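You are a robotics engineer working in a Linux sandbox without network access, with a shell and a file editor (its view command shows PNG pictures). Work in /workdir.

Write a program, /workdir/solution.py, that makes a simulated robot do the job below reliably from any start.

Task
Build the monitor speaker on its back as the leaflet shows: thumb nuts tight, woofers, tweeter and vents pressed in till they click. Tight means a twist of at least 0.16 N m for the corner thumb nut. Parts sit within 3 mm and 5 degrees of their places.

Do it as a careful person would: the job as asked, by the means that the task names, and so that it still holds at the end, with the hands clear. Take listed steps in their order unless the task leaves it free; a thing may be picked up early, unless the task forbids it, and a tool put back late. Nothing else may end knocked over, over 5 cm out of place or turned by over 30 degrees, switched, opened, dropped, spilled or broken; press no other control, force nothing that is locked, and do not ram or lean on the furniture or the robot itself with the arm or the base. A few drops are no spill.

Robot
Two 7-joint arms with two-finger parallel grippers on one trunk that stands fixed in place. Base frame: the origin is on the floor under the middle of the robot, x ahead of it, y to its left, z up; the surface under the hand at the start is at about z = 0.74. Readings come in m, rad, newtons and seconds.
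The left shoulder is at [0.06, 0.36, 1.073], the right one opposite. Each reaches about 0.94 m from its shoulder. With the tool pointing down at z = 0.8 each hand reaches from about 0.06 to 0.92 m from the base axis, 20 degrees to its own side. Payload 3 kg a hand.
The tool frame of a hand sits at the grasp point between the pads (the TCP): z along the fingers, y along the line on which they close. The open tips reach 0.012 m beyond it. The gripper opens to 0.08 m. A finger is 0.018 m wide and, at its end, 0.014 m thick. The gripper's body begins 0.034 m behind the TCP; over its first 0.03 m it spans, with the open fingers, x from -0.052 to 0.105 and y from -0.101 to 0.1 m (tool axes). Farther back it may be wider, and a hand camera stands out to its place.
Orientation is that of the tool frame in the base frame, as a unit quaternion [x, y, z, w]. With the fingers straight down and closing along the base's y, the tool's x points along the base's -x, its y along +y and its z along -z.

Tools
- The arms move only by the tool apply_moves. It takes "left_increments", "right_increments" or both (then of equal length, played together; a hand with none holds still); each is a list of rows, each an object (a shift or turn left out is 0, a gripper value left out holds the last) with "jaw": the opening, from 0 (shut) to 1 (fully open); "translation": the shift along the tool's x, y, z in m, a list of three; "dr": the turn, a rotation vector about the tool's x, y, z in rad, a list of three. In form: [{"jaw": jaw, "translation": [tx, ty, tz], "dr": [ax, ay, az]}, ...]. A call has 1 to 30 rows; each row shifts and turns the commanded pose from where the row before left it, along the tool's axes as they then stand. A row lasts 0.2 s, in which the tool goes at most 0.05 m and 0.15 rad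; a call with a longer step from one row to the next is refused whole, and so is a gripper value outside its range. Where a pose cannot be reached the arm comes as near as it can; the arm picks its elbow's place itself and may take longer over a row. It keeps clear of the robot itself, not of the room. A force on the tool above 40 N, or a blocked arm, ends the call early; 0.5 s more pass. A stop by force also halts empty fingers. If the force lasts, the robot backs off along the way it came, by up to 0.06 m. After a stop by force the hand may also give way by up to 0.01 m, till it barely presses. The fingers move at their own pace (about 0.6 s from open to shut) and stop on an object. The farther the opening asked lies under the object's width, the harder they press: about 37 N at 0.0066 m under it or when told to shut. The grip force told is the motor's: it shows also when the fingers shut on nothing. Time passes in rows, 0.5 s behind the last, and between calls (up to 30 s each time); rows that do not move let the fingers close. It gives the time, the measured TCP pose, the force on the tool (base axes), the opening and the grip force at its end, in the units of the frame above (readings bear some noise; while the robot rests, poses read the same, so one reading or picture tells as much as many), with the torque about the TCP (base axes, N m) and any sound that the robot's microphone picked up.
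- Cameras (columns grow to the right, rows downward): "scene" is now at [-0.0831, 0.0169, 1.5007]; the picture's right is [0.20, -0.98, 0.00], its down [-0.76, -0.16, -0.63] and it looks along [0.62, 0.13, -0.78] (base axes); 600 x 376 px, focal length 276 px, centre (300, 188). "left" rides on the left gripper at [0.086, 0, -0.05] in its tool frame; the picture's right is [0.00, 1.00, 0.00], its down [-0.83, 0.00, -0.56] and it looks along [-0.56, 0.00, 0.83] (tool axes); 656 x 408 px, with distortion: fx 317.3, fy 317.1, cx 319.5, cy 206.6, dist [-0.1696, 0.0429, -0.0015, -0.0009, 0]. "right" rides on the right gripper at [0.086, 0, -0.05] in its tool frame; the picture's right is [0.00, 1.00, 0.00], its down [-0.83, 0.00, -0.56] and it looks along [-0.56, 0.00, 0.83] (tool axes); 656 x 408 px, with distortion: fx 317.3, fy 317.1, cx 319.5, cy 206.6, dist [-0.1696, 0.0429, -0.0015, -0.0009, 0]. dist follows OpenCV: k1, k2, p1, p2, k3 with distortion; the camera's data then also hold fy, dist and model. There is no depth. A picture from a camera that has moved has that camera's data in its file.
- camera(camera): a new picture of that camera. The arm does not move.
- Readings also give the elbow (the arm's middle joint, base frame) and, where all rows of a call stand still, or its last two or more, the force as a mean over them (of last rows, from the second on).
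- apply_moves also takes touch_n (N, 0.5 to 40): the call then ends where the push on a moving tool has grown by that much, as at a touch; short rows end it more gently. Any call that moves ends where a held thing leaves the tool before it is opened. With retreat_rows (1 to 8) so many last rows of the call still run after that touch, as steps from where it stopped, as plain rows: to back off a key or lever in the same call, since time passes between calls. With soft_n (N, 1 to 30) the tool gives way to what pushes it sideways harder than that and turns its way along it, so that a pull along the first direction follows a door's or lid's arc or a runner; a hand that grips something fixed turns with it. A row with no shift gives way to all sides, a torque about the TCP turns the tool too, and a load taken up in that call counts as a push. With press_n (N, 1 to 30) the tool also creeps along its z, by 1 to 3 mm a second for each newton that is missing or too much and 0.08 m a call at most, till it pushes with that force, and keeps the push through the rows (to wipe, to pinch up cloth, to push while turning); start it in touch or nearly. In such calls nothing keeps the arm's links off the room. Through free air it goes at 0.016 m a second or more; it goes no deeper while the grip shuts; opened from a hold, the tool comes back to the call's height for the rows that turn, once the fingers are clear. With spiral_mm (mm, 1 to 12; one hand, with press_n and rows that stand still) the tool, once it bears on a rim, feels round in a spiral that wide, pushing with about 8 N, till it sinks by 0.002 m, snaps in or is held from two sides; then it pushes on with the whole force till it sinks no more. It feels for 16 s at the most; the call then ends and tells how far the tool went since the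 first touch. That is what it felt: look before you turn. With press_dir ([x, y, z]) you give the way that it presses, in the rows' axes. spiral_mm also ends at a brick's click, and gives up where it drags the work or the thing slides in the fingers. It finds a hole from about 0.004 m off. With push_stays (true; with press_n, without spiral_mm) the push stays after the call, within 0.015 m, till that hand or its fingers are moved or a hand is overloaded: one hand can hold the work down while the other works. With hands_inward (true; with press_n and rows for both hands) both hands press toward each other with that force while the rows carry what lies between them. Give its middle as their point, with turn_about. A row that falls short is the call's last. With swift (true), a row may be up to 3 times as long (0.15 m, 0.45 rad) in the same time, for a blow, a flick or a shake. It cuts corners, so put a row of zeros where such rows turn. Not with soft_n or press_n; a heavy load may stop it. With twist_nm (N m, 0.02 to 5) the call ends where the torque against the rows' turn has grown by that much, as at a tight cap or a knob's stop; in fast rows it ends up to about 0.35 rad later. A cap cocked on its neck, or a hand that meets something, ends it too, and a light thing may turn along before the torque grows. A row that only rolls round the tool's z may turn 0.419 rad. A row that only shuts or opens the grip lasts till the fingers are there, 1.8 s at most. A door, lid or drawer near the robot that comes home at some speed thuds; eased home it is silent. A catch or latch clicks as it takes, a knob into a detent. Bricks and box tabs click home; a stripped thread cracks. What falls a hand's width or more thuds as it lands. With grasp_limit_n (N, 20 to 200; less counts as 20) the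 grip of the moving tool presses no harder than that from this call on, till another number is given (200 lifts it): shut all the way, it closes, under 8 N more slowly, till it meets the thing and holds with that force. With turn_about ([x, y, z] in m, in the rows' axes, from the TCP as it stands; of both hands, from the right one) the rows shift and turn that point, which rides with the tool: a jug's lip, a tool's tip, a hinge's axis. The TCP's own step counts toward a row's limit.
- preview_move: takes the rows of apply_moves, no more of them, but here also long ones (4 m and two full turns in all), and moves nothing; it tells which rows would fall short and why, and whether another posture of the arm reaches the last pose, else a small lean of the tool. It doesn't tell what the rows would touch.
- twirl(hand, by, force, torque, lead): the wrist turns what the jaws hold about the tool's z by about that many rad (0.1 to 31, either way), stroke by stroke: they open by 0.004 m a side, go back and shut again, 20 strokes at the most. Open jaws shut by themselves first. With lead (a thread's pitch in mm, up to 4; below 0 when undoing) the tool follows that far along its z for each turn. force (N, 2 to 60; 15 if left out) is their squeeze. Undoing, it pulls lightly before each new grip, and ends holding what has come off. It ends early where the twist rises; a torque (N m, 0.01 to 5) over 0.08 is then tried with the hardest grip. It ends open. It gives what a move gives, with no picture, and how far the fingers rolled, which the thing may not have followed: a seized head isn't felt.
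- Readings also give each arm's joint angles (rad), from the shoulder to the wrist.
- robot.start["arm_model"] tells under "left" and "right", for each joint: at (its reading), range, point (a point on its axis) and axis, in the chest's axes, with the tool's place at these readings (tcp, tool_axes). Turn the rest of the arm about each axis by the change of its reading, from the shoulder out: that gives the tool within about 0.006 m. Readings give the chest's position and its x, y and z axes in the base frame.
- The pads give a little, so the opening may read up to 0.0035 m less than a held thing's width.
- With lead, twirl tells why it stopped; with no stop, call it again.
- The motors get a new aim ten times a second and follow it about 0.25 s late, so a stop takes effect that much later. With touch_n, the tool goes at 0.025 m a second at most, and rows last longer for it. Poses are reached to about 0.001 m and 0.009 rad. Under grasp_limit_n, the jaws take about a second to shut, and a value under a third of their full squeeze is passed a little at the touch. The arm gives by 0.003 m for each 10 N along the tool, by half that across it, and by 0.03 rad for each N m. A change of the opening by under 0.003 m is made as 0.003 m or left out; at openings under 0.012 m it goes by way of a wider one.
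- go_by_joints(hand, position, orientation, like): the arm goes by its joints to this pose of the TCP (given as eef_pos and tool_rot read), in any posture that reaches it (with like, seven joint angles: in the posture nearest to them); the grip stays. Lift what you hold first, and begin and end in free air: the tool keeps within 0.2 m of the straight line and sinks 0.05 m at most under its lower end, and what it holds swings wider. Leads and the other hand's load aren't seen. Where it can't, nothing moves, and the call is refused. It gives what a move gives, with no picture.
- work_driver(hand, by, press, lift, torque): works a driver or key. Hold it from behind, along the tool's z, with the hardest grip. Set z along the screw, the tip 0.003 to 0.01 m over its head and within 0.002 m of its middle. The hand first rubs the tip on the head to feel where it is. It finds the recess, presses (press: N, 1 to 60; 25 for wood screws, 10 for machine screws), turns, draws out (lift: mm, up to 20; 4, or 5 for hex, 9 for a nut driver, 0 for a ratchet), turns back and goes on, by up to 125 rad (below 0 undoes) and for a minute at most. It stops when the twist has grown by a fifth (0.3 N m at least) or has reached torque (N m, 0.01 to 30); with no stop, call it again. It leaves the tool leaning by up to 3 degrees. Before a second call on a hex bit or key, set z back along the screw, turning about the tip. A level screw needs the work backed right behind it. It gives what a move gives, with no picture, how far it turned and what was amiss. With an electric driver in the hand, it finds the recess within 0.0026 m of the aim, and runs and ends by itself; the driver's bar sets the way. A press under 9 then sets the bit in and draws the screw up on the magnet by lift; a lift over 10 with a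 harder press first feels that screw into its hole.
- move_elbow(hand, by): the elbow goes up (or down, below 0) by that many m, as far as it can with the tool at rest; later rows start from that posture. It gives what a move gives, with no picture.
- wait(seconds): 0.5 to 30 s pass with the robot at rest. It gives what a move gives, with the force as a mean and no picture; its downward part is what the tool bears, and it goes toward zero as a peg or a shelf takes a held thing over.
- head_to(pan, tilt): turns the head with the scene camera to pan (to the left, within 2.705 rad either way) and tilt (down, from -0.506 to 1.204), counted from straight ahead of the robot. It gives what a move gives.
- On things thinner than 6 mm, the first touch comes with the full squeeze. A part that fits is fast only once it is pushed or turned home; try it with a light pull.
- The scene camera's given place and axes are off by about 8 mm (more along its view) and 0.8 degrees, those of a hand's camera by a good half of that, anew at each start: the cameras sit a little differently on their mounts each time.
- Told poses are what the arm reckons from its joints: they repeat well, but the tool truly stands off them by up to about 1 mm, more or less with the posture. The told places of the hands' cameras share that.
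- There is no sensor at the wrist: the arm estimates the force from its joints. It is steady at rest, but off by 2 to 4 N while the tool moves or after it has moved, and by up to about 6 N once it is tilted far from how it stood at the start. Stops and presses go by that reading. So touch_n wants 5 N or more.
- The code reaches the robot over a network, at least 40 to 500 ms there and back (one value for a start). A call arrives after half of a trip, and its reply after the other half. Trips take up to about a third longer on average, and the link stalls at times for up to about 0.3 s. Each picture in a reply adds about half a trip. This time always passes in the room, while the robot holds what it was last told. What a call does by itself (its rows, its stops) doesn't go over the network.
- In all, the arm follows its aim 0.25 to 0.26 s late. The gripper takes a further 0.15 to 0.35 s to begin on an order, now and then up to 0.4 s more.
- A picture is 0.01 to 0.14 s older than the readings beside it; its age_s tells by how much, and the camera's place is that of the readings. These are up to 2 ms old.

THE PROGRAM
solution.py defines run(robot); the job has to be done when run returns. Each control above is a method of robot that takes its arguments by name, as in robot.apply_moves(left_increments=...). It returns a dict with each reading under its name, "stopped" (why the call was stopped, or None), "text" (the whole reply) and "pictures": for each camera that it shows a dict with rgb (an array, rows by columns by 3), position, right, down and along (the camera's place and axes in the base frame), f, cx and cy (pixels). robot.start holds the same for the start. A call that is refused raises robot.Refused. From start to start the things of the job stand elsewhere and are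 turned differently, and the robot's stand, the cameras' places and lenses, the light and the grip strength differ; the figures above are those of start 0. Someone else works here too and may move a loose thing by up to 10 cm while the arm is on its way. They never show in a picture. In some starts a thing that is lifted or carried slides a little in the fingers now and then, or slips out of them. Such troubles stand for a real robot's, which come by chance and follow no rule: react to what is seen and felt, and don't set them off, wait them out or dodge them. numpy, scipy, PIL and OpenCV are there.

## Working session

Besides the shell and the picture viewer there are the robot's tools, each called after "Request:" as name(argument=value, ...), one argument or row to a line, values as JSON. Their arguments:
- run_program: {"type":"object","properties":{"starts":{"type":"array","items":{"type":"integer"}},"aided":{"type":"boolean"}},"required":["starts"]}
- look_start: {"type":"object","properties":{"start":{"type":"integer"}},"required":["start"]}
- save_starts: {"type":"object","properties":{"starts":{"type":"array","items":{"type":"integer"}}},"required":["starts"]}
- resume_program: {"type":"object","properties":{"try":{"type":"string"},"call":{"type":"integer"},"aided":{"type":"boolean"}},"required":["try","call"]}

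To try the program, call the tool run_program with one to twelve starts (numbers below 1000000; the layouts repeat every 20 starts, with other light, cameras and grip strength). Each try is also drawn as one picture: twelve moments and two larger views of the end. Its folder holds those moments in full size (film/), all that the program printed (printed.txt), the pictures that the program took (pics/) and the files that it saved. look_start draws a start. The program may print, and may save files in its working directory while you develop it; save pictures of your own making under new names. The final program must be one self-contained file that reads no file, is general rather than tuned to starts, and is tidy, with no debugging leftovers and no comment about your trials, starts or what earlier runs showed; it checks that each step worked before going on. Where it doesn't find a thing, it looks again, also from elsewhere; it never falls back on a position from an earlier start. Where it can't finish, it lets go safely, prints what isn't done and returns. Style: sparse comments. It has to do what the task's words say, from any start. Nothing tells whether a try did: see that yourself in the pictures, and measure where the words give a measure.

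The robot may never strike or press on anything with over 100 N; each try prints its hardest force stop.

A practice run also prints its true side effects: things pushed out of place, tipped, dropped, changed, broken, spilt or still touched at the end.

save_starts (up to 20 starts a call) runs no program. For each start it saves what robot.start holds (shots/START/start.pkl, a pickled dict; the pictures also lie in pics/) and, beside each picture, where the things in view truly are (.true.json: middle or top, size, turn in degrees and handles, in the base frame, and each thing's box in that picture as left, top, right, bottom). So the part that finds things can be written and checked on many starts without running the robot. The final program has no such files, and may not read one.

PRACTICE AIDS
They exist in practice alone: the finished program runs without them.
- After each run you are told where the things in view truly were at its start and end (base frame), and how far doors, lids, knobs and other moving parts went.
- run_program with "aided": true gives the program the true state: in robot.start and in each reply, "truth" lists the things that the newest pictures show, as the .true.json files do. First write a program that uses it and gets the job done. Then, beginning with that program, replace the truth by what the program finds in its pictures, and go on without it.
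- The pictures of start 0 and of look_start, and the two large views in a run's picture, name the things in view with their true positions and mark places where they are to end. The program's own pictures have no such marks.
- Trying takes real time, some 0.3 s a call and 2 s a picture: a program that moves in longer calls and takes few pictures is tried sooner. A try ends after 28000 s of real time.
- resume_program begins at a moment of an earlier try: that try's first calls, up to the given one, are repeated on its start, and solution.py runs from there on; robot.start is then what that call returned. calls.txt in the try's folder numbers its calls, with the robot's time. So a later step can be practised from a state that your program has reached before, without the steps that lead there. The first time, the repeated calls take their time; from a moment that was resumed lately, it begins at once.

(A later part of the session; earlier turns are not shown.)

```bash
cd /workdir && ls src && wc -l src/* && grep -n "def " src/g_job.py src/f_bench.py && cat build.sh dev_r.py dev_drop.py
```

```text
a_geom.py
b_vision.py
c_parts.py
d_find.py
e_arm.py
f_bench.py
g_job.py
   100 src/a_geom.py
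   412 src/b_vision.py
   467 src/c_parts.py
   242 src/d_find.py
   250 src/e_arm.py
   306 src/f_bench.py
   590 src/g_job.py
  2367 total
src/g_job.py:9:    def build(self):
src/g_job.py:22:    def fill(self, seat):
src/g_job.py:40:    def free_hands(self):
src/g_job.py:53:    def rack_up(self, arm):
src/g_job.py:74:    def best_turn(self, arm, seat, grip, thing):
src/g_job.py:81:    def best_way(self, thing, seat, at_seat):
src/g_job.py:95:    def choose(self, seat, at_seat):
src/g_job.py:106:    def fetch(self, seat):
src/g_job.py:128:    def ahead(self, seat):
src/g_job.py:137:    def ways_out(self, thing):
src/g_job.py:149:    def depths(self, thing, grip, deepest, slant, points):
src/g_job.py:162:    def relay(self, thing, seat):
src/g_job.py:166:        def lean(T):
src/g_job.py:169:        def suits(T):
src/g_job.py:188:    def make_room(self):
src/g_job.py:190:        def lifting(thing):
src/g_job.py:205:    def retrieve(self, thing, seat):
src/g_job.py:227:    def carry_clear(self, thing, arm, grip):
src/g_job.py:237:    def shove(self, thing):
src/g_job.py:259:    def meeting(self, giver, held, grips):
src/g_job.py:279:    def hand_over(self, giver, grips, part):
src/g_job.py:307:    def mount(self, arm, seat):
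src/g_job.py:330:    def approach(self, arm, seat):
src/g_job.py:346:    def aim_at(self, arm, seat, yaw, height):
src/g_job.py:360:    def sway_down(self, arm, part, goal, grow):
src/g_job.py:375:    def push_down(self, arm, part, goal, depth):
src/g_job.py:384:    def on_stud(self, arm, seat):
src/g_job.py:391:    def feel_in(self, arm, seat, yaw, depth):
src/g_job.py:409:    def watch_from(self, arm, T):
src/g_job.py:427:    def watch(self, arm, T):
src/g_job.py:442:    def slot_in(self, arm, seat, yaw, height):
src/g_job.py:463:    def stroke_room(self, arm, p, yaw):
src/g_job.py:467:        def room(way):
src/g_job.py:480:    def tighten(self, arm, seat):
src/g_job.py:493:    def run_down(self, arm, seat, angle):
src/g_job.py:511:    def nut_height(self, arm, nut, seat):
src/g_job.py:529:    def check(thing, found, height, aside=np.inf):
src/g_job.py:538:    def inspect(self, arm, thing, seat, yaw):
src/g_job.py:545:    def inspect_board(self, watcher, board):
src/g_job.py:554:    def press_home(self, arm, plug, clicks):
src/g_job.py:572:    def finish(self):
src/g_job.py:582:def run(robot):
src/f_bench.py:9:def overlook(x, y, z):
src/f_bench.py:16:    def __init__(self, robot):
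src/f_bench.py:23:    def other(self, arm):
src/f_bench.py:26:    def things(self, *but):
src/f_bench.py:30:    def solids(self, *but):
src/f_bench.py:33:    def points(self, *but):
src/f_bench.py:36:    def place(self, seat, yaw=0):
src/f_bench.py:39:    def racked(self):
src/f_bench.py:45:    def clearance(self, T, gap, points):
src/f_bench.py:50:    def cost(self, arm, T, gap, points):
src/f_bench.py:57:    def travel(self, arm, goal, opening=None, alone=True):
src/f_bench.py:81:    def park(self, arm):
src/f_bench.py:88:    def look_round(self, shift=(0, 0)):
src/f_bench.py:98:    def begin(self):
src/f_bench.py:110:    def calibrate(self, arm, baffle):
src/f_bench.py:134:    def study(self, views):
src/f_bench.py:168:    def survey(self):
src/f_bench.py:179:    def same_way(T, thing):
src/f_bench.py:183:    def whole(self, thing):
src/f_bench.py:188:    def sight(self, view, thing):
src/f_bench.py:207:    def look_for(self, arm, thing):
src/f_bench.py:222:    def look_from(self, arm, poses):
src/f_bench.py:230:    def hunt(self, arm, thing, views, likely, glimpse=None):
src/f_bench.py:257:    def measure_load(self, arm, view, least):
src/f_bench.py:266:    def pick(self, arm, thing, grip):
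src/f_bench.py:284:    def free_place(self, arm, thing, grip, laid, suits=lambda T: True, dearest=4):
src/f_bench.py:297:    def set_down(self, arm, T):
#!/bin/sh
cd /workdir; cat src/*.py dev_common.py "$@" > solution.py; python -m py_compile solution.py
DROP.update(seats=[],last=13); RESUME=('047_start169',556)
def down(arm,part,goal,sway,n,top,bottom):
    offsets=swaying(sway,n); heights=np.linspace(part.rim+top,part.rim-bottom,n)*MM
    return arm.move(*[raised(goal,z)@off for z,off in zip(heights,offsets)],touch_n=7) or arm.over(goal)<(part.rim-2.8)*MM
def sB(j,arm,part,goal):
    if down(arm,part,goal,part.sway,24,1.5,4.5): return 0
    for k,mm in enumerate((3,5)):
        arm.press(8,[np.eye(4)]*3,spiral_mm=mm)
        if arm.over(goal)<(part.rim-2.8)*MM: return k+1
    return 'x'
def sC(j,arm,part,goal):
    for k,x in enumerate((0,1.2,-1.2,2.4,-2.4)):
        g=goal@spot(x)
        if k: arm.rise(4*MM); arm.settle(raised(g,(part.rim+3)*MM))
        if down(arm,part,g,(0.7,0.7,0),24,1.5,4.5): return k
    return 'x'
def sA(j,arm,part,goal): return 0 if j.sway_down(arm,part,goal,1) else 'x'
_fi=Job.feel_in
def fi(j,arm,seat,yaw,depth):
    part=seat.part; res={}
    for ex in (0,-1.5,1.5,-0.7,0.7,2.2):
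        for name,s in (('A',sA),('B',sB),('C',sC)):
            goal=j.aim_at(arm,seat,yaw,(part.rim+4)*MM)@spot(ex)
            arm.settle(raised(goal,(part.rim+4)*MM)); t=arm.readings['t']
            r=s(j,arm,part,goal); e=offset(goal@spot(-ex),arm.pose)[:2]*1e3
            log('TRIAL',name,ex,r,'%.0fs'%(arm.readings['t']-t),e,pstr(arm.grip.T))
            arm.rise((part.rim+10)*MM-arm.over(goal))
    return _fi(j,arm,seat,yaw,depth)
Job.feel_in=fi
# practice only: lets go of each part once on its way
DROP=dict(left=None,seats=None,lo=0.0)
_fill2,_play2=Job.fill,Arm.play
def fill2(j,seat):
    if seat in j.filled: return
    k=ALLSEATS.index(seat); DROP['left']=None
    if k>DROP.get('last',99): raise Hopeless('end of test')
    if DROP['seats'] is None or k in DROP['seats']: DROP['left']=np.random.uniform(DROP['lo'],1)
    DROP['seat']=seat; DROP['on']=False; DROP['n']=0
    try: _fill2(j,seat)
    except Trouble as t:
        builtins.print('GIVEN UP',seat.part.name)
        if k<9: raise
        j.loose=[t for t in j.loose if t.state=='resting']
def play2(a,rows,**o):
    if a.load and DROP['left'] is not None and 'press_n' not in o and 'translation' in rows[0] and a.load.part is not LYING_VENT:
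        j=JOB[0]; goal=j.place(DROP['seat'])[:3,3]+[0,0,a.grip.T[2,3]+(DROP['seat'].part.rim*MM+0.01)]
        if not DROP['on']:
            p=a.aim[:3,3]; DROP['on']=True; DROP['way']=DROP['left']*(max(0,SAFE-p[2])+norm(goal[:2]-p[:2])*0.6+max(0,SAFE-goal[2]))
        for i,r in enumerate(rows):
            t=r.get('translation',[0,0,0]); DROP['way']-=np.hypot(0.6*norm(t[:2]),t[2])
            if DROP['way']<0:
                DROP['left']=None; rows=[dict(x) for x in rows[:i+3]]; i=max(0,i-1); rows[i]['jaw']=min(1,(a.grip.width+0.006)/0.08); rows+=[{},{}]; log('PRINT drop'); break
    return _play2(a,rows,**o)
Job.fill,Arm.play=fill2,play2
def print(*a): log('PRINT',*a)
```

```bash
cd /workdir && sed -n 1,306p src/g_job.py
```

```text
# ---------------------------------------------------------------- the job

LEANS = (0, -15, 15, -26, 26, -36, 36, -46, 46)


class Job(Bench):
    def build(self):
        self.begin()
        for _ in range(3):
            if not (self.speaker and self.rack):
                self.survey()
        if not (self.speaker and self.rack):
            raise Trouble('the frame or the rack of boards was not found')
        for step in STEPS:
            if step[0].part is LONG_BOARD:
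                self.make_room()
            for seat in sorted(step, key=lambda seat: -self.arms[0].stretch(self.place(seat))):
                self.fill(seat)

    def fill(self, seat):
        for attempts_left in range(7, -1, -1):
            try:
                self.free_hands()
                if attempts_left in (4, 1):
                    self.survey()
                arm = self.fetch(seat)
                thing = arm.load
                self.mount(arm, seat)
                break
            except Trouble as trouble:
                print(f'{seat.part.name}: {trouble}')
                if not attempts_left or isinstance(trouble, Hopeless):
                    raise
        self.loose.remove(thing)
        self.filled.append(seat)
        self.speaker.part = Speaker(self.filled)

    def free_hands(self):
        for arm in self.arms:
            if arm.load and not self.rack_up(arm):
                thing, grip = arm.load, arm.grip
                laid = thing.part.laid(grip)
                if laid is None:
                    laid = pose(R=DOWN) @ inv(grip.T)
                    laid = raised(laid, max(-apply(laid, thing.part.points)[:, 2].min(), 14 * MM))
                T = self.free_place(arm, thing, grip, laid)
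                if T is None:
                    raise Trouble(f'there is no room to put the {thing.part.name} down')
                self.set_down(arm, T)

    def rack_up(self, arm):
        """Stands a board back in the rack. Tells whether that could be done."""
        board = arm.load
        if board.slot is None or tilt_of(arm.grip.T) > 30 * DEG:
            return False
        for grow, yaw in product((1, 2.5), (0, 180)):
            held = board.slot @ spot(yaw=yaw) @ arm.grip.T
            if arm.strain(self.rack.T @ held) < np.inf:
                self.travel(arm, raised(self.rack.T @ held, 0.1))
                self.sight(arm.look(), self.rack)
                goal = self.rack.T @ held
                arm.settle(raised(goal, (Rack.rim + 6) * MM))
                if self.sway_down(arm, board.part, raised(goal, (Rack.rim - board.part.rim) * MM), grow):
                    arm.lower(goal)
                    arm.release().T = self.rack.T @ board.slot
                    arm.rise(40 * MM)
                    return True
        return False

    # ---- getting a part into the right hand

    def best_turn(self, arm, seat, grip, thing):
        """The cost, the yaw and the height of release of the best way into the seat."""
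        points = self.points(thing)
        return min((self.cost(arm, raised(self.place(seat, yaw) @ grip.T, height), grip.width + 10 * MM, points)
                    + 2 * k ** 0.5, yaw, height)
                   for yaw in seat.part.symmetry for k, height in enumerate(seat.part.let_go(grip)))

    def best_way(self, thing, seat, at_seat):
        """The cost, the hand and the grip with which the thing is best taken to the seat."""
        best, points = (np.inf, None, None), self.points(thing)
        for arm in self.arms:
            for grip in thing.part.grips:
                last = self.other(arm) if thing.part is LYING_VENT else arm
                key = last, seat, seat.part.grips[0] if isinstance(seat.part, Round) else grip
                if key not in at_seat:
                    at_seat[key] = self.best_turn(*key, thing)[0] + grip.cost
                if at_seat[key] < best[0]:
                    cost = at_seat[key] + self.cost(arm, thing.T @ grip.T, grip.opening, points)
                    best = (cost, arm, grip) if cost < best[0] else best
        return best

    def choose(self, seat, at_seat):
        """The thing for the seat, with the other empty seats of its kind in mind."""
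        things = [thing for thing in self.loose if thing.part.name == seat.part.name]
        for thing in things:
            if thing.state != 'resting' or norm(thing.p - self.place(seat)[:3, 3]) < 0.025:
                return thing
        seats = [seat] + [s for s in SEATS if s.part is seat.part and s is not seat and s not in self.filled]
        if things:
            costs = [[min(self.best_way(thing, s, at_seat)[0], 30) for thing in things] for s in seats[:len(things)]]
            return things[linear_sum_assignment(costs)[1][0]]

    def fetch(self, seat):
        """Gives the hand that then holds a part for the seat."""
        for _ in range(12):
            at_seat = {}
            thing, arm = self.choose(seat, at_seat), None
            if not thing:
                self.survey()
            elif thing.state == 'lost':
                self.look_for(self.arms[int(thing.p[1] < 0)], thing)
            elif thing.state == 'askew':
                arm = self.retrieve(thing, seat)
            else:
                _, arm, grip = self.best_way(thing, seat, at_seat)
                if arm:
                    self.pick(arm, thing, grip)
                elif not self.relay(thing, seat):
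                    self.survey()
            if arm and arm.load:
                return self.hand_over(arm, LYING_VENT.by_flange, VENT) if thing.part is LYING_VENT else arm
        raise Hopeless(f'no {seat.part.name} was found within reach')

    @contextmanager
    def ahead(self, seat):
        """Pretends for a while that the steps before the seat's are done."""
        done = [s for s in SEATS[:SEATS.index(seat)] if s.part is not seat.part]
        now = self.speaker.part, self.loose
        self.speaker.part = Speaker({*done, *self.filled})
        self.loose = [thing for thing in self.loose if all(thing.part.name != s.part.name for s in done)]
        yield
        self.speaker.part, self.loose = now

    def ways_out(self, thing):
        """Cost, hand and grip of the ways to lift the thing at all, the best first."""
        part, askew, ways = thing.part, thing.state == 'askew', []
        points = self.points() if askew else self.points(thing)
        for grip in part.grips + part.spare:
            square = thing.T @ grip.T
            for T in [square] * askew + [nudge(plumb(square), [0, 0, 0, 0, lean * DEG, 0]) for lean in LEANS]:
                level = np.arctan2(T[2, 1], -T[2, 2])
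                for slant in {np.clip(level, -a * DEG, a * DEG) for a in (part.slants if abs(level) > 0.1 else [0])}:
                    ways += self.depths(thing, grip, nudge(T, [0, 0, 0, slant, 0, 0]), slant, points)
        return sorted((way for way in ways if way[0] < np.inf), key=lambda way: way[0])

    def depths(self, thing, grip, deepest, slant, points):
        """The ways to lift the thing with the tool at that pose or somewhat higher."""
        askew, turns = thing.state == 'askew', slant if grip.width < 60 * MM else 0
        bottom = hand_bottom(deepest, grip.opening)
        least = max(TABLE + 1.3 * MM - bottom, 0 if askew else 3 * MM * (tilt_of(deepest) > 0.1))
        clear = apply(thing.T, thing.part.points)[:, 2].min() + 1.5 * MM - bottom
        for lift in {max(lift, least) for lift in ((0, 5 * MM, 10 * MM, clear) if askew else [0])}:
            T = backed(deepest, lift)
            way = grip.at(nudge(inv(thing.T) @ T, [0, 0, 0, -turns, 0, 0]), turns)
            if T[2, 2] < -0.68 and (thing.part.pinched(inv(thing.T) @ T, way) if askew else lift < 5 * MM):
                cost = grip.cost + (tilt_of(T) + 1.3 * abs(slant)) / (15 * DEG) + (lift - least) / (8 * MM)
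                yield from ((cost + self.cost(arm, T, way.opening, points), arm, way) for arm in self.arms)

    def relay(self, thing, seat):
        """Moves a thing to a place from which a hand can take it to its seat. Tells whether there is one."""
        at_seat = {}

        def lean(T):
            return np.arccos(np.clip((T @ inv(thing.part.rest))[2, 2], -1, 1))

        def suits(T):
            before, thing.T = thing.T, flat(*T[:2, 3], TABLE, yaw_of(T @ inv(thing.part.rest))) @ thing.part.rest
            with self.ahead(seat):
                cost = self.best_way(thing, seat, at_seat)[0]
            thing.T = before
            return cost < min(at_seat.values()) + slack

        ways = [(arm, grip, thing.part.laid(grip)) for _, arm, grip in self.ways_out(thing) if thing.slot is None]
        ways = [way for way in ways if way[2] is not None and lean(way[2]) < max(lean(thing.T) - 40 * DEG, 45 * DEG)]
        ways.sort(key=lambda way: lean(way[2]) > 45 * DEG)
        ways = ways[:3] + [way for way in ways[3:] if way[0] is not ways[0][0]][:2]
        for slack, (arm, grip, laid) in product((2, 6), ways):
            T = self.free_place(arm, thing, grip, laid, suits, slack + 2)
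            if T is not None:
                if self.pick(arm, thing, grip):
                    self.set_down(arm, T)
                return True
        return False

    def make_room(self):
        """Moves those things aside that the walls of the speaker are going to hem in."""
        def lifting(thing):
            return min((way[0] for way in self.ways_out(thing)), default=np.inf)

        for seat in [seat for seat in SEATS if isinstance(seat.part, Round)]:
            with self.ahead(seat):
                thing = self.choose(seat, {})
                hemmed = thing and thing.state == 'resting' and not self.best_way(thing, seat, {})[1]
                later = lifting(thing) if hemmed else 0
            if hemmed and lifting(thing) < later - 1:
                try:
                    self.relay(thing, seat)
                except Trouble as trouble:
                    print(f'{seat.part.name}: {trouble}')
                    self.free_hands()

    def retrieve(self, thing, seat):
        """Picks up a fallen thing. Gives the hand that then holds it for the seat, if any does."""
        part, ways = thing.part, self.ways_out(thing)
        for _, arm, grip in ways:
            offsets = [offset(g.T, grip.T) for g in part.grips if abs(g.width - grip.width) < 1 * MM]
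            usual = any(abs(off[0]) < 0.4 * part.radius + 5 * MM and norm(off[3:]) < 5 * DEG for off in offsets)
            if usual and (part is LYING_VENT or self.best_turn(arm, seat, grip, thing)[0] < np.inf):
                self.pick(arm, thing, grip)
                return arm
        for passes in ([part.grips], [part.by_ends, part.grips]) if isinstance(part, Board) else []:
            for _, arm, grip in [way for way in ways if way[2].width < 10 * MM or len(passes) == 2][:16]:
                last = arm if len(passes) == 2 else self.other(arm)
                if self.best_turn(last, seat, part.grips[0], thing)[0] < np.inf and self.meeting(arm, grip, passes[0]):
                    self.pick(arm, thing, grip)
                    for grips in passes:
                        arm = self.hand_over(arm, grips, part)
                    return arm
        if not self.relay(thing, seat):
            if not (ways and self.carry_clear(thing, *ways[0][1:])):
                self.shove(thing)
            thing.state = 'lost'

    def carry_clear(self, thing, arm, grip):
        """Takes a thing as it lies to an open place. Tells whether there is one."""
        walls = KDTree(self.points(thing)[:, :2])
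        laid = shifted(thing.T, -np.array([*thing.p[:2], apply(thing.T, thing.part.points)[:, 2].min()]))
        T = self.free_place(arm, thing, grip, laid, lambda T: walls.query(T[:2, 3])[0] > thing.part.radius + 0.07, 8)
        if T is not None:
            self.pick(arm, thing, grip)
            self.set_down(arm, T)
        return T is not None

    def shove(self, thing):
        """Pushes a thing that lies hemmed in some way toward where there is more room."""
        own, points, pushes = apply(thing.T, thing.part.points), self.points(thing), []
        level, yaws = max(own[:, 2].min(), TABLE) + 2.2 * MM, yaw_of(thing.T) + np.arange(0, 360, 15) * DEG
        walls = KDTree(np.vstack([points[points[:, 2] > level], self.clutter[::4]])[:, :2])
        for way, across in (rz(yaw).T[:2] for yaw in yaws[::6]):
            for side in np.linspace((own @ across).min() + 8 * MM, (own @ across).max() - 8 * MM, 5):
                strip = own[np.abs(own @ across - side) < 8 * MM]
                before, after = (walls.query(strip[:, :2] + far * way[:2])[0].clip(0, 0.07) ** 0.5 for far in (0, 0.04))
                touch = [*(side * across + (strip @ way).min() * way)[:2], level + 12 * MM]
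                pushes.append((after.mean() - before.mean(), way, touch - 0.022 * way, touch + 0.022 * way))
        for gain, way, start, end in sorted(pushes, key=lambda push: -push[0]):
            if gain > 0 and walls.query(start[:2])[0] > 12 * MM and between(end[0], 0.3, 0.78):
                ways = [(self.cost(arm, upright(start, yaw), 0, np.vstack([own, points]))
                         + self.cost(arm, upright(end, yaw), 0, points), yaw, arm) for arm in self.arms for yaw in yaws]
                cost, yaw, arm = min(ways, key=lambda way: way[0])
                if cost < np.inf:
                    self.travel(arm, upright(start + 20 * MM * UP, yaw), 1 * MM)
                    if arm.lower(upright(start, yaw)) < 2.5 * MM and arm.move(upright(end, yaw), touch_n=12):
                        thing.T = shifted(thing.T, 0.036 * way)
                    return arm.rise(30 * MM)

    def meeting(self, giver, held, grips):
        """The pose in which a hand best offers what it holds, and the grip by which the other takes it."""
        hand = np.vstack([solid.surface(0.008) for solid in HAND_BODY + fingers(held.width + 10 * MM)])
        best, choice = np.inf, None
        for grip in grips:
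            clear = min(hand_distance(nudge(grip.T, [0, 0, -back, 0, 0, 0]), grip.opening, apply(held.T, hand))
                        for back in (0, 0.03, 0.06))
            down, across = grip.T[:3, 2] + held.T[:3, 2], unit(grip.T[:3, 2] - held.T[:3, 2])
            if clear < 3 * MM or not 0.8 < norm(down) < 1.8:
                continue
            for heading in (0, -20, 20, -40, 40):
                way = rz(heading * DEG) @ [0, giver.sign, 0]
                R = np.c_[way, -UP, np.cross(UP, way)] @ np.array([across, unit(down), np.cross(across, unit(down))])
                T = pose([0.45, 0, 0.97] - R @ (held.T[:3, 3] + grip.T[:3, 3]) / 2, R)
                cost = giver.strain(T @ held.T) + self.other(giver).strain(T @ grip.T) + abs(heading) / 20 \
                    + grip.cost + 4 * ramp(clear, 25 * MM, 0) ** 2
                if cost < best:
                    best, choice = cost, (T @ held.T, grip)
        return choice

    def hand_over(self, giver, grips, part):
        """Passes a thing to the other hand, which takes it as that part by one of the grips."""
        taker, thing, meeting = self.other(giver), giver.load, self.meeting(giver, giver.grip, grips)
        if not meeting:
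            raise Trouble('the other hand cannot take it over')
        offer, grip = meeting
        self.travel(giver, offer)
        self.travel(taker, nudge(thing.T @ grip.T, [0, 0, -0.07, 0, 0, 0]), grip.opening, alone=False)
        taker.go(nudge(thing.T @ grip.T, [0, 0, -0.025, 0, 0, 0]), touch_n=10)
        found = locate_held(taker.look(), part, thing.T, giver.pose, (4, 2, 4, 2, 8, 2), giver.hand)
        if found.shows(part, 0.85):
            thing.T = found.T
        try:
            for _ in range(2):
                taker.move(thing.T @ grip.T, touch_n=8)
            if norm(offset(thing.T @ grip.T, taker.pose)[:3]) > (8 if isinstance(part, Board) else 5) * MM:
                raise Trouble('the other hand did not get to it')
            taker.take(thing, grip)
            giver.release()
            thing.part = part
        finally:
            idle = giver if taker.load else taker
            idle.go(nudge(idle.aim, [0, 0, -0.05, 0, 0, 0]), step=0.02)
        self.park(giver)
        return taker

    # ---- putting a part into its seat
```

```bash
cd /workdir && sed -n 176,306p src/f_bench.py; cat t_h5.py
```

```text
                thing.T = T if merit > 0.18 else thing.T

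    @staticmethod
    def same_way(T, thing):
        """The frame looks the same from both ends: this keeps the end that was its front."""
        return T @ spot(yaw=180) if thing and T[:3, 0] @ thing.T[:3, 0] < 0 else T

    def whole(self, thing):
        """The thing by which this one is found, its looks, and the boards that stand in it."""
        racked = self.racked()
        return (self.rack, Rack(racked), racked) if thing in (self.rack, *racked) else (thing, thing.part, [])

    def sight(self, view, thing):
        """Whether the view shows the thing about where it was; if so, its place is corrected."""
        thing, part, boards = self.whole(thing)
        T, turn, freedom, solids = thing.T, 2.5 * DEG, ON_TABLE, self.solids(thing, *boards)
        if thing is self.speaker:
            T, freedom = shifted(T, (TABLE - T[2, 3]) * UP), (20, 20, 1, 0, 0, 20)
        elif len(part.turns) == 1:
            turn, freedom = 0, (20, 20, 0, 0, 0, 0)
        found = locate(view, part, T, 6 * MM, turn, freedom, solids)
        seen = found.shows(part)
        if found.share < part.least + 0.12:
            wide = locate(view, part, T, 18 * MM, 4 * turn, freedom, solids)
            unmoved = norm(offset(found.T, wide.T)[:3]) < 1 * MM and norm(offset(found.T, T)[:3]) < 3 * MM
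            found = wide if wide.share > found.share + 0.05 else found
            seen = found.shows(part, 0.65 if unmoved else 1)
        if seen:
            thing.move(found.T, boards)
        return seen

    def look_for(self, arm, thing):
        """Seeks a thing that is not where it was: first round that place, then over the whole table."""
        thing.part = LYING_VENT if thing.part is VENT else thing.part
        thing, part, boards = self.whole(thing)
        (x, y), lost, found = thing.p[:2], thing.state == 'lost', []
        views = self.look_from(arm, [overlook(np.clip(x - 0.03, 0.36, 0.62), np.clip(y + side, -0.5, 0.5), 1.0)
                                     for side in (-0.06, 0.06)])
        if views and not isinstance(part, Board):
            plan = Plan(views, self.solids(thing, *boards), (x, y), [0.15 + part.radius] * 2)
            found = plan.find(part, 1, self.strangers[:None if lost else 0])
        if found and not lost:
            thing.move(self.same_way(found[0], thing) if thing is self.speaker else found[0], boards)
        elif not (thing in self.loose and self.hunt(arm, thing, views, found + [thing.T])):
            self.survey()

    def look_from(self, arm, poses):
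        views, points = [], self.points()
        for goal in poses:
            if arm.strain(goal) < np.inf and self.clearance(goal, 0.08, points) > 25 * MM:
                self.travel(arm, goal, None if arm.load else 0.08)
                views.append(arm.look())
        return views

    def hunt(self, arm, thing, views, likely, glimpse=None):
        """Looks at the thing's place from all round. Tells whether it lies near there, in whatever pose."""
        part, (place, half) = thing.part, (thing.p, 0.16) if glimpse is None else (glimpse, 0.07)
        middle = np.clip(place[:2], [0.38, -0.55], [0.68, 0.55])
        yaws = np.arctan2(*(middle - arm.shoulder)[::-1]) + arm.sign * np.array([45, -25, -95, -165]) * DEG
        views = views + self.look_from(arm, [upright([*middle, 1.0] - rz(yaw) @ [0.06, 0, 0], yaw) for yaw in yaws])
        if len(views) < 2:
            return False
        likely = likely + [self.place(seat) for seat in SEATS if seat.part is part and seat not in self.filled]
        if thing.slot is not None:
            likely += [self.rack.T @ thing.slot @ spot(x) for x in range(-60, 61, 6)]
        merit, T = Hunt(views, part, self.things(thing), self.strangers).find(place[:2], (half, half), likely)
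        # Tints tell little on the speaker and the rack, so a weak fit counts there if a second look repeats it.
        weak = merit > 0.22 and any(norm(other.p[:2] - T[:2, 3]) < 0.14 for other in (self.speaker, self.rack) if other)
        if merit < 0.42 and not (weak and glimpse is not None and norm(T[:3, 3] - glimpse) < 4 * MM):
            return weak and glimpse is None and self.hunt(arm, thing, views[:2], [], T[:3, 3])
        thing.T, thing.state = T, 'askew'
        level = flat(*T[:2, 3], TABLE, yaw_of(T @ inv(part.rest))) @ part.rest
        slot = Rack.slot_at(inv(self.rack.T) @ T) if isinstance(part, Board) else None
        if slot is not None:
            thing.T, thing.slot, thing.state = self.rack.T @ slot, slot, 'resting'
        elif part is LYING_VENT:
            thing.part = VENT if T[2, 2] > 0.7 else part
        elif thing.slot is None and norm(offset(level, T) * [1, 1, 1, 0.03, 0.03, 0]) < 3 * MM:
            thing.T, thing.state = level, 'resting'
        return True

    def measure_load(self, arm, view, least):
        """Corrects how the load sits in the fingers, if enough of its edges agree."""
        load = arm.load
        found = locate_held(view, load.part.as_held(arm.grip, arm.gap), load.T, arm.pose, load.part.in_hand)
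        if found.share > least and found.count >= 10:
            load.T, arm.grip = found.T, arm.grip.at(inv(found.T) @ arm.pose)

    # ---- taking and leaving

    def pick(self, arm, thing, grip):
        """Takes the thing, or else finds out where it has gone."""
        self.travel(arm, backed(grip.on(thing.T), thing.part.hover * MM), grip.opening)
        if thing.state != 'askew' and not self.sight(arm.look(), thing):
            self.look_for(arm, thing)
            return False
        if thing.state == 'askew' or isinstance(thing.part, Board):
            thing.state = 'lost'
        goal = grip.on(thing.T)
        arm.settle(backed(goal, 20 * MM))
        if arm.lower(goal, 8) > 3 * MM:
            arm.rise(25 * MM)
            raise Trouble(f'the fingers met something on their way to the {thing.part.name}')
        arm.take(thing, grip)
        thing.state = 'resting'
        arm.rise(30 * MM)
        return True

    def free_place(self, arm, thing, grip, laid, suits=lambda T: True, dearest=4):
        """The nearest free place on the table where this hand can set the thing down, laid that way."""
        part, points = thing.part, self.points(thing)
        spots = self.room[(self.room[:, 2] > part.radius + 0.012) & between(self.room[:, 0], 0.3, 0.7), :2]
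        spots = list(spots) + [thing.origin] + ([] if thing is arm.load or thing.state != 'resting' else [thing.p[:2]])
        for xy in sorted(spots, key=lambda xy: norm(xy - thing.p[:2])):
            poses = [flat(*xy, TABLE, yaw * DEG) @ laid for yaw in range(0, 360, 30)]
            if np.hypot(*(points[:, :2] - xy).T).min() < part.radius + (0.012 if part.radius > 0.035 else 0.03):
                continue
            for T in sorted(poses, key=lambda T: arm.strain(T @ grip.T)):
                if self.cost(arm, T @ grip.T, grip.opening, points) < dearest and suits(T):
                    return T

    def set_down(self, arm, T):
        goal = T @ arm.grip.T
        self.travel(arm, raised(goal, 30 * MM))
        arm.settle(raised(goal, 22 * MM))
        arm.lower(raised(goal, -1.5 * MM))
        thing = arm.release()
        thing.T = T
        if tilt_of(T @ inv(thing.part.rest)) > 2 * DEG or isinstance(thing.part, Board):
            thing.state = 'lost'
        arm.rise(40 * MM)
from t_h3 import *
import time
from multiprocessing import Pool
def likely_of(f,d,h):
    if 'likely' in d: return d['likely']
    if isinstance(h.part,Board) and d['half'][0]<0.2:
        R=[T for p,T in d['things'] if p[0]=='rack'][0]; used=[T for p,T in d['things'] if isinstance(p,str) and 'BOARD' in p]
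        return [R@s@spot(x) for s in Rack.slots[:2] if all(norm((R@s)[:3,3]-u[:3,3])>0.01 for u in used) for x in range(-60,61,6)]
    return []
def one(a):
    f,seed=a
    d,h=hunt_of(f); t=time.time(); np.random.seed(seed); m,T=h.find(d['middle'],d['half'],likely_of(f,d,h)); e=err(d,h.part,T)
    return '%s/%s %s v%d %.2f e%.0f,%.0f%s %.0fs'%(f.split('/')[1].replace('_start','_'),f.split('/')[-1][:-4],h.part.name.split()[0 if h.part.name[0] in 'ls' else -1][:5],len(h.views),m,*e,' BAD' if e[0]>4 or e[1]>7 else '',time.time()-t)
if __name__=='__main__':
    fs=[f for p in sys.argv[1:] for f in (['runs/%s/hunts/%s.pkl'%tuple(p.split('/'))] if '/' in p else sorted(glob.glob('runs/%s*/hunts/*.pkl'%p),key=lambda f:(f.split('/')[1],int(f.split('/')[-1][:-4]))))]
    with Pool(2) as P: R=P.map(one,[(f,s) for f in fs for s in range(int(os.environ.get('N',1)))])
    for i in range(0,len(R),4): print(' | '.join(R[i:i+4]))
```

```bash
cd /workdir && grep -n "class Rack" -A48 src/c_parts.py; grep -n "class Board" -A75 src/c_parts.py; grep -n "class Hunt" -A100 src/d_find.py; cat t_h3.py
```

```text
231:class Rack(Part):
232-    """With the boards that stand in its slots."""
233-    name, radius, level, turns, least = 'board rack', 0.12, 26, range(0, 180, 5), 0.5
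234-    ends, tint, rim = (0, 180), 'walnut', 17.5
235-    slots = [spot(0, 45, 8), spot(0, 0, 8), spot(-58, -45, 8), spot(58, -45, 8)]
236-    body = [box(-105, 105, -59.5, 59.5, 0, 26)]
237-
238-    def __init__(self, boards=()):
239-        self.boards = boards
240-        self.solids = ([box(-105, 105, -59.5, 59.5, 0, 8)]
241-                       + [box(-105, 105, y + 3.8 * s, y + 11.4 * s, 8, 25.5) for y in (-45, 0, 45) for s in (-1, 1)]
242-                       + [board.part.solids[0].moved(board.slot) for board in boards])
243-
244-    def pieces(self):
245-        return [(solid, self.tint) for solid in self.solids]
246-
247-    def signs(self, x, y):
248-        out = beyond(x, y, 105, 60)
249-        return [(out < -20, 'wood', True), (between(out, -12, 0), 'wood', True),
250-                (between(out, 4, 30), 'wood', False)]
251-
252-    def edges(self, eye):
253-        return np.vstack([box_edges(solid, eye, ANY, ANY, 8) for solid in self.solids])
254-
255-    @classmethod
256-    def slot_at(cls, T):
257-        """The place in a slot of a board that stands at about T in the rack, if there is one."""
258-        slot = min(cls.slots, key=lambda slot: abs((slot - T)[1, 3]))
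259-        slot = shifted(slot, [T[0, 3] - slot[0, 3], 0, 0])
260-        _, aside, above = T[:3, 3] - slot[:3, 3]
261-        if abs(aside) < 15 * MM and abs(above) < 8 * MM and tilt_of(T) < 10 * DEG and abs(T[1, 0]) < 0.1:
262-            return slot
263-
264-    def oriented(self, views, T, solids):
265-        def support(T):
266-            fits = ((view, fit([view], self, T, solids=solids).T) for view in views)
267-            return sum(fit([view], BoardEnds(self.boards), T, [0.001] * 6, solids).count for view, T in fits)
268-
269-        return max(T, T @ spot(yaw=180), key=support) if self.boards else T
270-
271-
272-class BoardEnds(Rack):
273-    """The upright edges of the boards, which alone tell one end of the rack from the other."""
274-
275-    def edges(self, eye):
276-        edges = np.vstack([box_edges(solid, eye, ANY, ANY, 2, 1) for solid in self.solids[-len(self.boards):]])
277-        return edges[np.abs(edges[:, 5]) > 0.9]
278-
279-
208:class Board(Part):
209-    grips, hover = from_above(6, 24, 65, (0, 180)), 115
210-    rim, sway, in_hand = 70, (0.4, 1.2, 0.3), (8, 0.2, 8, 0.1, 8, 0.1)
211-    tint, flips, slants = 'walnut', either_way_up(70), (0, 15, 30)
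212-
213-    def __init__(self, name, half):
214-        self.name, self.radius = name, half * MM
215-        self.solids = [box(-half, half, -3, 3, 0, 70)]
216-        flat_down = pose([0, 0, 35 * MM], rot([90 * DEG, 0, 0]))
217-        self.by_ends = [grip for end in (-90, 90) for x in (0, -18, 18) for grip in from_above(
218-            6, 40, half - 5, (0, 180), x, pose([0, 0, 35 * MM], rot([0, end * DEG, 0])), abs(x) / 18)]
219-        self.spare = self.by_ends + [grip for x in (0, -0.35, 0.35, -0.7, 0.7) for grip in
220-                                     from_above(6, 14, 65, (0, 180), x * half, cost=2 + 2 * abs(x))
221-                                     + from_above(70, 80, 0, (0, 180), x * half, flat_down, abs(x))]
222-        self.skin = grid(np.linspace(1 - half, half - 1, 6), (-2, 2), (1, 35, 69))
223-
224-    def let_go(self, grip):
225-        return np.arange(0, 40, 6) * MM
226-
227-    def edges(self, eye):
228-        return box_edges(self.solids[0], eye, ANY, ANY, 3, 1)
229-
230-
231-class Rack(Part):
232-    """With the boards that stand in its slots."""
233-    name, radius, level, turns, least = 'board rack', 0.12, 26, range(0, 180, 5), 0.5
234-    ends, tint, rim = (0, 180), 'walnut', 17.5
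235-    slots = [spot(0, 45, 8), spot(0, 0, 8), spot(-58, -45, 8), spot(58, -45, 8)]
236-    body = [box(-105, 105, -59.5, 59.5, 0, 26)]
237-
238-    def __init__(self, boards=()):
239-        self.boards = boards
240-        self.solids = ([box(-105, 105, -59.5, 59.5, 0, 8)]
241-                       + [box(-105, 105, y + 3.8 * s, y + 11.4 * s, 8, 25.5) for y in (-45, 0, 45) for s in (-1, 1)]
242-                       + [board.part.solids[0].moved(board.slot) for board in boards])
243-
244-    def pieces(self):
245-        return [(solid, self.tint) for solid in self.solids]
246-
247-    def signs(self, x, y):
248-        out = beyond(x, y, 105, 60)
249-        return [(out < -20, 'wood', True), (between(out, -12, 0), 'wood', True),
250-                (between(out, 4, 30), 'wood', False)]
251-
252-    def edges(self, eye):
253-        return np.vstack([box_edges(solid, eye, ANY, ANY, 8) for solid in self.solids])
254-
255-    @classmethod
256-    def slot_at(cls, T):
257-        """The place in a slot of a board that stands at about T in the rack, if there is one."""
258-        slot = min(cls.slots, key=lambda slot: abs((slot - T)[1, 3]))
259-        slot = shifted(slot, [T[0, 3] - slot[0, 3], 0, 0])
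260-        _, aside, above = T[:3, 3] - slot[:3, 3]
261-        if abs(aside) < 15 * MM and abs(above) < 8 * MM and tilt_of(T) < 10 * DEG and abs(T[1, 0]) < 0.1:
262-            return slot
263-
264-    def oriented(self, views, T, solids):
265-        def support(T):
266-            fits = ((view, fit([view], self, T, solids=solids).T) for view in views)
267-            return sum(fit([view], BoardEnds(self.boards), T, [0.001] * 6, solids).count for view, T in fits)
268-
269-        return max(T, T @ spot(yaw=180), key=support) if self.boards else T
270-
271-
272:class BoardEnds(Rack):
273-    """The upright edges of the boards, which alone tell one end of the rack from the other."""
274-
275-    def edges(self, eye):
276-        edges = np.vstack([box_edges(solid, eye, ANY, ANY, 2, 1) for solid in self.solids[-len(self.boards):]])
277-        return edges[np.abs(edges[:, 5]) > 0.9]
278-
279-
280-class Leaflet(Part):
281-    """It leans back from its front edge."""
282-    name, radius, level, turns = 'leaflet', 0.22, 0, range(-16, 17)
283-    solids = [box(-4, 2, -218, 218, 0, 310).moved(pose(R=rot([0, 26 * DEG, 0]))), box(0, 250, -250, 250, 0, 2)]
284-
285-    def signs(self, x, y):
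286-        return [(beyond(x, y, 2, 208) < 0, 'step', True), (beyond(x - 50, y, 35, 200) < 0, 'print', True),
287-                (beyond(x, np.abs(y) - 230, 2, 16) < 0, 'step', False)]
288-
289-
290-class Baffle(Part):
291-    """Its origin is in its face. It is held by the web between two of its holes."""
292-    name, radius, level, turns, rest = 'front baffle', 0.13, 23, range(0, 180, 5), spot(z=23)
293-    solids = [box(-115, 115, -60, 60, -9, 0)]
294-    grips, hover = from_above(26, 36, 3, (90, 270), 25.5) + from_above(26, 36, 3, (90, 270), -25.5), 110
295-    rim, sway, in_hand, feet = 21, (1, 1, 0.3), (4, 2, 4, 2, 6, 4), 14 * MM
296-    holes = [drum(radius, -9, 0.1, x, y)
297-             for radius, x, y in ((17, 0, 0), (27, -62, 0), (27, 62, 0), (11.5, 0, -36), (11.5, 0, 36))]
298-    tint = 'cream'
299-    skin = np.r_[grid(np.linspace(-113, 113, 9), (-58, 58), [0]), grid((-113, -26, 26, 113), (-20, 20), [0])]
300-
301-    @cached_property
302-    def points(self):
303-        points = self.solids[0].surface()
304-        return points[np.all([hole.distance(points + 1e-6 * UP) > 0 for hole in self.holes], 0)]
305-
306-    def pieces(self):
307-        return super().pieces() + [(hole, 'hole') for hole in self.holes]
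308-
309-    def pinched(self, T, grip):
310-        return T[2, 3] < 6 * MM and tilt_of(T) < 5 * DEG
311-
312-    def signs(self, x, y):
313-        out, r = beyond(x, y, 115, 60), np.hypot(np.abs(x) - 62, y)
314-        return [((out < 0) & (r > 30) & (np.abs(x) > 20), 'cream', True), (r < 25, 'cream', False),
315-                (between(out, 2, 12), 'cream', False)]
316-
317-    def edges(self, eye):
318-        return np.vstack([box_edges(self.solids[0], eye, LIGHT, spacing=8), ring(17.05, 0, DARK)]
319-                         + [ring(3.55, 0, DARK, 104 * a, 49 * b, 12) for a, b in CORNERS]
320-                         + [ring(27.05, 0, DARK, x=62 * s, n=48) for s in (-1, 1)]
321-                         + [ring(11.57, 0, DARK, y=36 * s, n=24) for s in (-1, 1)])
322-
323-
324-class Nut(Round):
325-    name, radius, level, least = 'thumb nut', 0.012, 13.5, 0.62
326-    solids = [drum(11, 0, 13.2)]
327-    grips = from_above(22, 38, 15.5)
328-    rim, start, top = 10.5, 4.5, 13.2
329-    tint, skin = 'steel', circles(9.5, 3, 12)
330-
331-    def signs(self, x, y):
332-        r = np.hypot(x, y)
333-        return [(r < 2.5, 'pit', True), (between(r, 5, 9), 'steel', True), (between(r, 18, 24), 'bare', True)]
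334-
335-    def edges(self, eye):
336-        if eye[2] > 7 * MM:
337-            return np.vstack([ring(11, self.top, ANY), ring(3.25, 12.9, DARK, n=16)])
338-        return np.vstack([ring(11, 2, ANY), ring(5.8, 0, ANY, n=16), ring(3.1, 0, DARK, n=16)])
339-
340-
341-class Plug(Round):
342-    """It is set into its hole, and then pushed home on its flange by fingertips so far apart."""
343-    tint, widenings = 'black', (1.5,)
344-
345-    def let_go(self, grip):
346-        return [max((self.rim + 13.5) * MM - grip.T[2, 3], 4 * MM)]
347-
158:class Hunt:
159-    """Seeks a fallen part in any pose, by where its tint shows although nothing known has it there."""
160-    ALIKE = {'wool': ('cream', 'walnut'), 'cream': ('wool',), 'steel': ('black', 'hole'), 'black': ('hole',)}
161-
162-    def __init__(self, views, part, things, strangers):
163-        self.views, self.part, self.strangers = views, part, strangers
164-        self.solids = [solid for thing in things for solid in thing.solids]
165-        self.pieces = sorted(((solid.moved(thing.T), tint) for thing in things for solid, tint in thing.part.pieces()),
166-                             key=lambda piece: piece[0].T[2, 3] + piece[0].half[2])
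167-        self.support = KDTree(np.vstack([apply(thing.T, thing.part.points) for thing in things] + [strangers]))
168-        self.maps = [self.maps_of(view) for view in views]
169-        self.middle = part.skin.mean(0)
170-        self.hull = part.points[ConvexHull(part.points, qhull_options='QJ').vertices]
171-
172-    def maps_of(self, view):
173-        """For each pixel, how badly it suits a point on the part, and a point just beside it."""
174-        tints, own = tints_of(view.image(1)), self.part.tint
175-        off_table = (np.abs(view.ground() - Plan.MIDDLE) > Plan.HALF).any(-1)
176-        old = np.uint8(off_table | (tints['bare'] > 0.5) & (own == 'steel'))
177-        for uv in np.vstack([view.project(self.strangers - depth * UP) for depth in (0, 25 * MM)]):
178-            cv2.circle(old, np.round(uv).astype(int).tolist(), 6, 1, -1)
179-        for solid, tint in self.pieces:
180-            paint(old, view, solid, int(tint in (None, own, *self.ALIKE.get(own, ()))))
181-        for solid in view.blockers:
182-            paint(old, view, solid, 2)
183-        tinted = tints[own] > 0.4
184-        fresh = np.uint8(tinted & (old == 0))
185-        far, deep = (cv2.distanceTransform(mask, cv2.DIST_L2, 5) for mask in (1 - fresh, fresh))
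186-        on = (far / (far + 1.5) + far / (far + 20)) / 2
187-        on[tinted & (old == 1) | (old == 2)] = on[[0, -1]] = on[:, [0, -1]] = 0.3
188-        return on, deep / (deep + 3)
189-
190-    def miss(self, p, turns):
191-        """How badly the poses, given by the part's middle and its turn, suit the pictures."""
192-        R, ways = turns.as_matrix(), ring(1, 0, ANY, n=8)[:, 6:8]
193-        skin = p[:, None] + (self.part.skin - self.middle) @ R.transpose(0, 2, 1)
194-        miss = 20 * np.maximum(TABLE - p[:, 2] - (R[:, 2] @ (self.hull - self.middle).T).min(1), 0)
195-        for view, (on, beside) in zip(self.views, self.maps):
196-            uv = view.project(skin)
197-            rim = np.take_along_axis(uv, (uv @ ways.T).argmax(1)[..., None], 1) + 3 * ways
198-            miss += (sample(on, uv).mean(1) + 0.4 * sample(beside, rim).mean(1)) / len(self.views)
199-        return miss
200-
201-    def guesses(self, middle, half, climbers=120, tries=12):
202-        """Poses improved from random ones by ever smaller random steps, the best first."""
203-        n = int(np.prod(half) * 6e5)
204-        p = np.random.uniform([*np.subtract(middle, half), TABLE], [*np.add(middle, half), TABLE + 0.13], (2 * n, 3))
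205-        level = Rotation.from_rotvec(np.outer(np.random.rand(n), 360 * DEG * UP))
206-        turns = Rotation.concatenate([Rotation.random(n), level * Rotation.from_matrix(self.part.rest[:3, :3])])
207-        best = self.miss(p, turns).argsort()[:climbers]
208-        for size in np.geomspace(1, 0.03, 36):
209-            steps = size * np.random.randn(climbers, tries, 6) * (np.arange(tries) > 0)[:, None]
210-            steps, best = steps.reshape(-1, 6), best.repeat(tries)
211-            p, turns = p[best] + 0.012 * steps[:, :3], Rotation.from_rotvec(0.35 * steps[:, 3:]) * turns[best]
212-            miss = self.miss(p, turns)
213-            best = miss.reshape(climbers, tries).argmin(1) + tries * np.arange(climbers)
214-        return [pose(p[i], turns[i].as_matrix()) @ pose(-self.middle) for i in best[miss[best].argsort()]]
215-
216-    def merit(self, found):
217-        """High where edges and tint bear the fit out, and the part lies on something but in nothing."""
218-        points = apply(found.T, [self.middle, *self.part.points])
219-        afloat = min(points[:, 2].min() - TABLE - self.part.feet, self.support.query(points)[0].min())
220-        inside = points[:, 2] < TABLE - 3 * MM
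221-        for solid, tint in self.pieces:
222-            depth = -solid.distance(points)
223-            inside = inside & (depth < 0) if tint == 'hole' else inside | (depth > 3 * MM)
224-        if inside[0] or self.part.radius < 0.04 and among(self.strangers, pose(points[0]), self.part):
225-            return 0
226-        miss = self.miss(apply(found.T, [self.middle]), Rotation.from_matrix(found.T[None, :3, :3]))[0]
227-        sound = min(ramp(afloat, 12 * MM, 5 * MM), ramp(inside.mean(), 0.06, 0.01))
228-        return found.share * found.count / (found.count + 40) * (1 - miss) * (1 + sound) / 2
229-
230-    def refine(self, T):
231-        return fit(self.views, self.part, fit(self.views, self.part, T, [6] * 6, self.solids).T, [6] * 6, self.solids)
232-
233-    def find(self, middle, half, likely=()):
234-        """The merit and the pose of the best fit within half of the middle, or at one of the likely poses."""
235-        part, tried, fits = self.part, [], [self.refine(T) for T in likely]
236-        for T in self.guesses(middle, half):
237-            if len(tried) < 14 and all(tree.query(apply(T, self.hull))[0].max() > 5 * MM for tree in tried):
238-                tried.append(KDTree(apply(T, part.points)))
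239-                fits.append(self.refine(T))
240-        best = max(fits, key=self.merit)
241-        best = max(best, self.refine(best.T @ pose(self.middle, DOWN) @ pose(-self.middle)), key=self.merit)
242-        return self.merit(best), max((best.T @ flip for flip in part.flips), key=lambda T: (T @ inv(part.rest))[2, 2])
from t_m1 import *
def hunt_of(f):
    run=f.split('/')[1]; d=pickle.load(open(f,'rb')); V=[load(run,n) for n in d['views']]; j=restore(run)
    for v in V: a=j.arms[v.extra['side']=='right']; v.T=v.told@a.lens_fix; v.white=a.white
    return d,Hunt(V,unpid(d['part']),[Thing(Rack() if p[0]=='rack' else unpid(p),T) for p,T in d['things']],d['strangers'])
def err(d,part,T):
    c=apply(T,(part.points.min(0)+part.points.max(0))/2)
    if not d['truth']: return 99,99
    tr=min(d['truth'],key=lambda x:norm(x['centre']-c)); t=np.arccos(T[2,2])/DEG; u=tr['tilt']
    if len(part.flips)==2: u=min(u,180-u)
    return norm(c-tr['centre'])*1e3,abs(t-u)
if __name__=='__main__':
    ims=[]
    for a in sys.argv[2:]:
        r,n=a.split('/'); d,h=hunt_of('runs/%s/hunts/%s.pkl'%(r,n)); m,T=h.find(d['middle'],d['half']); print(a,m,err(d,h.part,T)); A=[];Bm=[]
        for v,(on,bes) in list(zip(h.views,h.maps))[-6:]:
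            S=int(sys.argv[1]); c=v.project(apply(T,h.middle)).astype(int); x0,y0=np.clip(c-S//2,0,v.size-S); crop=(x0,y0,x0+S,y0+S)
            A.append(draw(v,[(h.part,T,h.solids)],crop,260/S)); Bm.append(cv2.resize(np.dstack([on*255]*3).astype(np.uint8)[y0:y0+S,x0:x0+S],A[-1].shape[1::-1]))
        while len(A)<6: A.append(0*A[0]); Bm.append(0*A[0])
        ims+=A+Bm
    sheet(ims,6)
```

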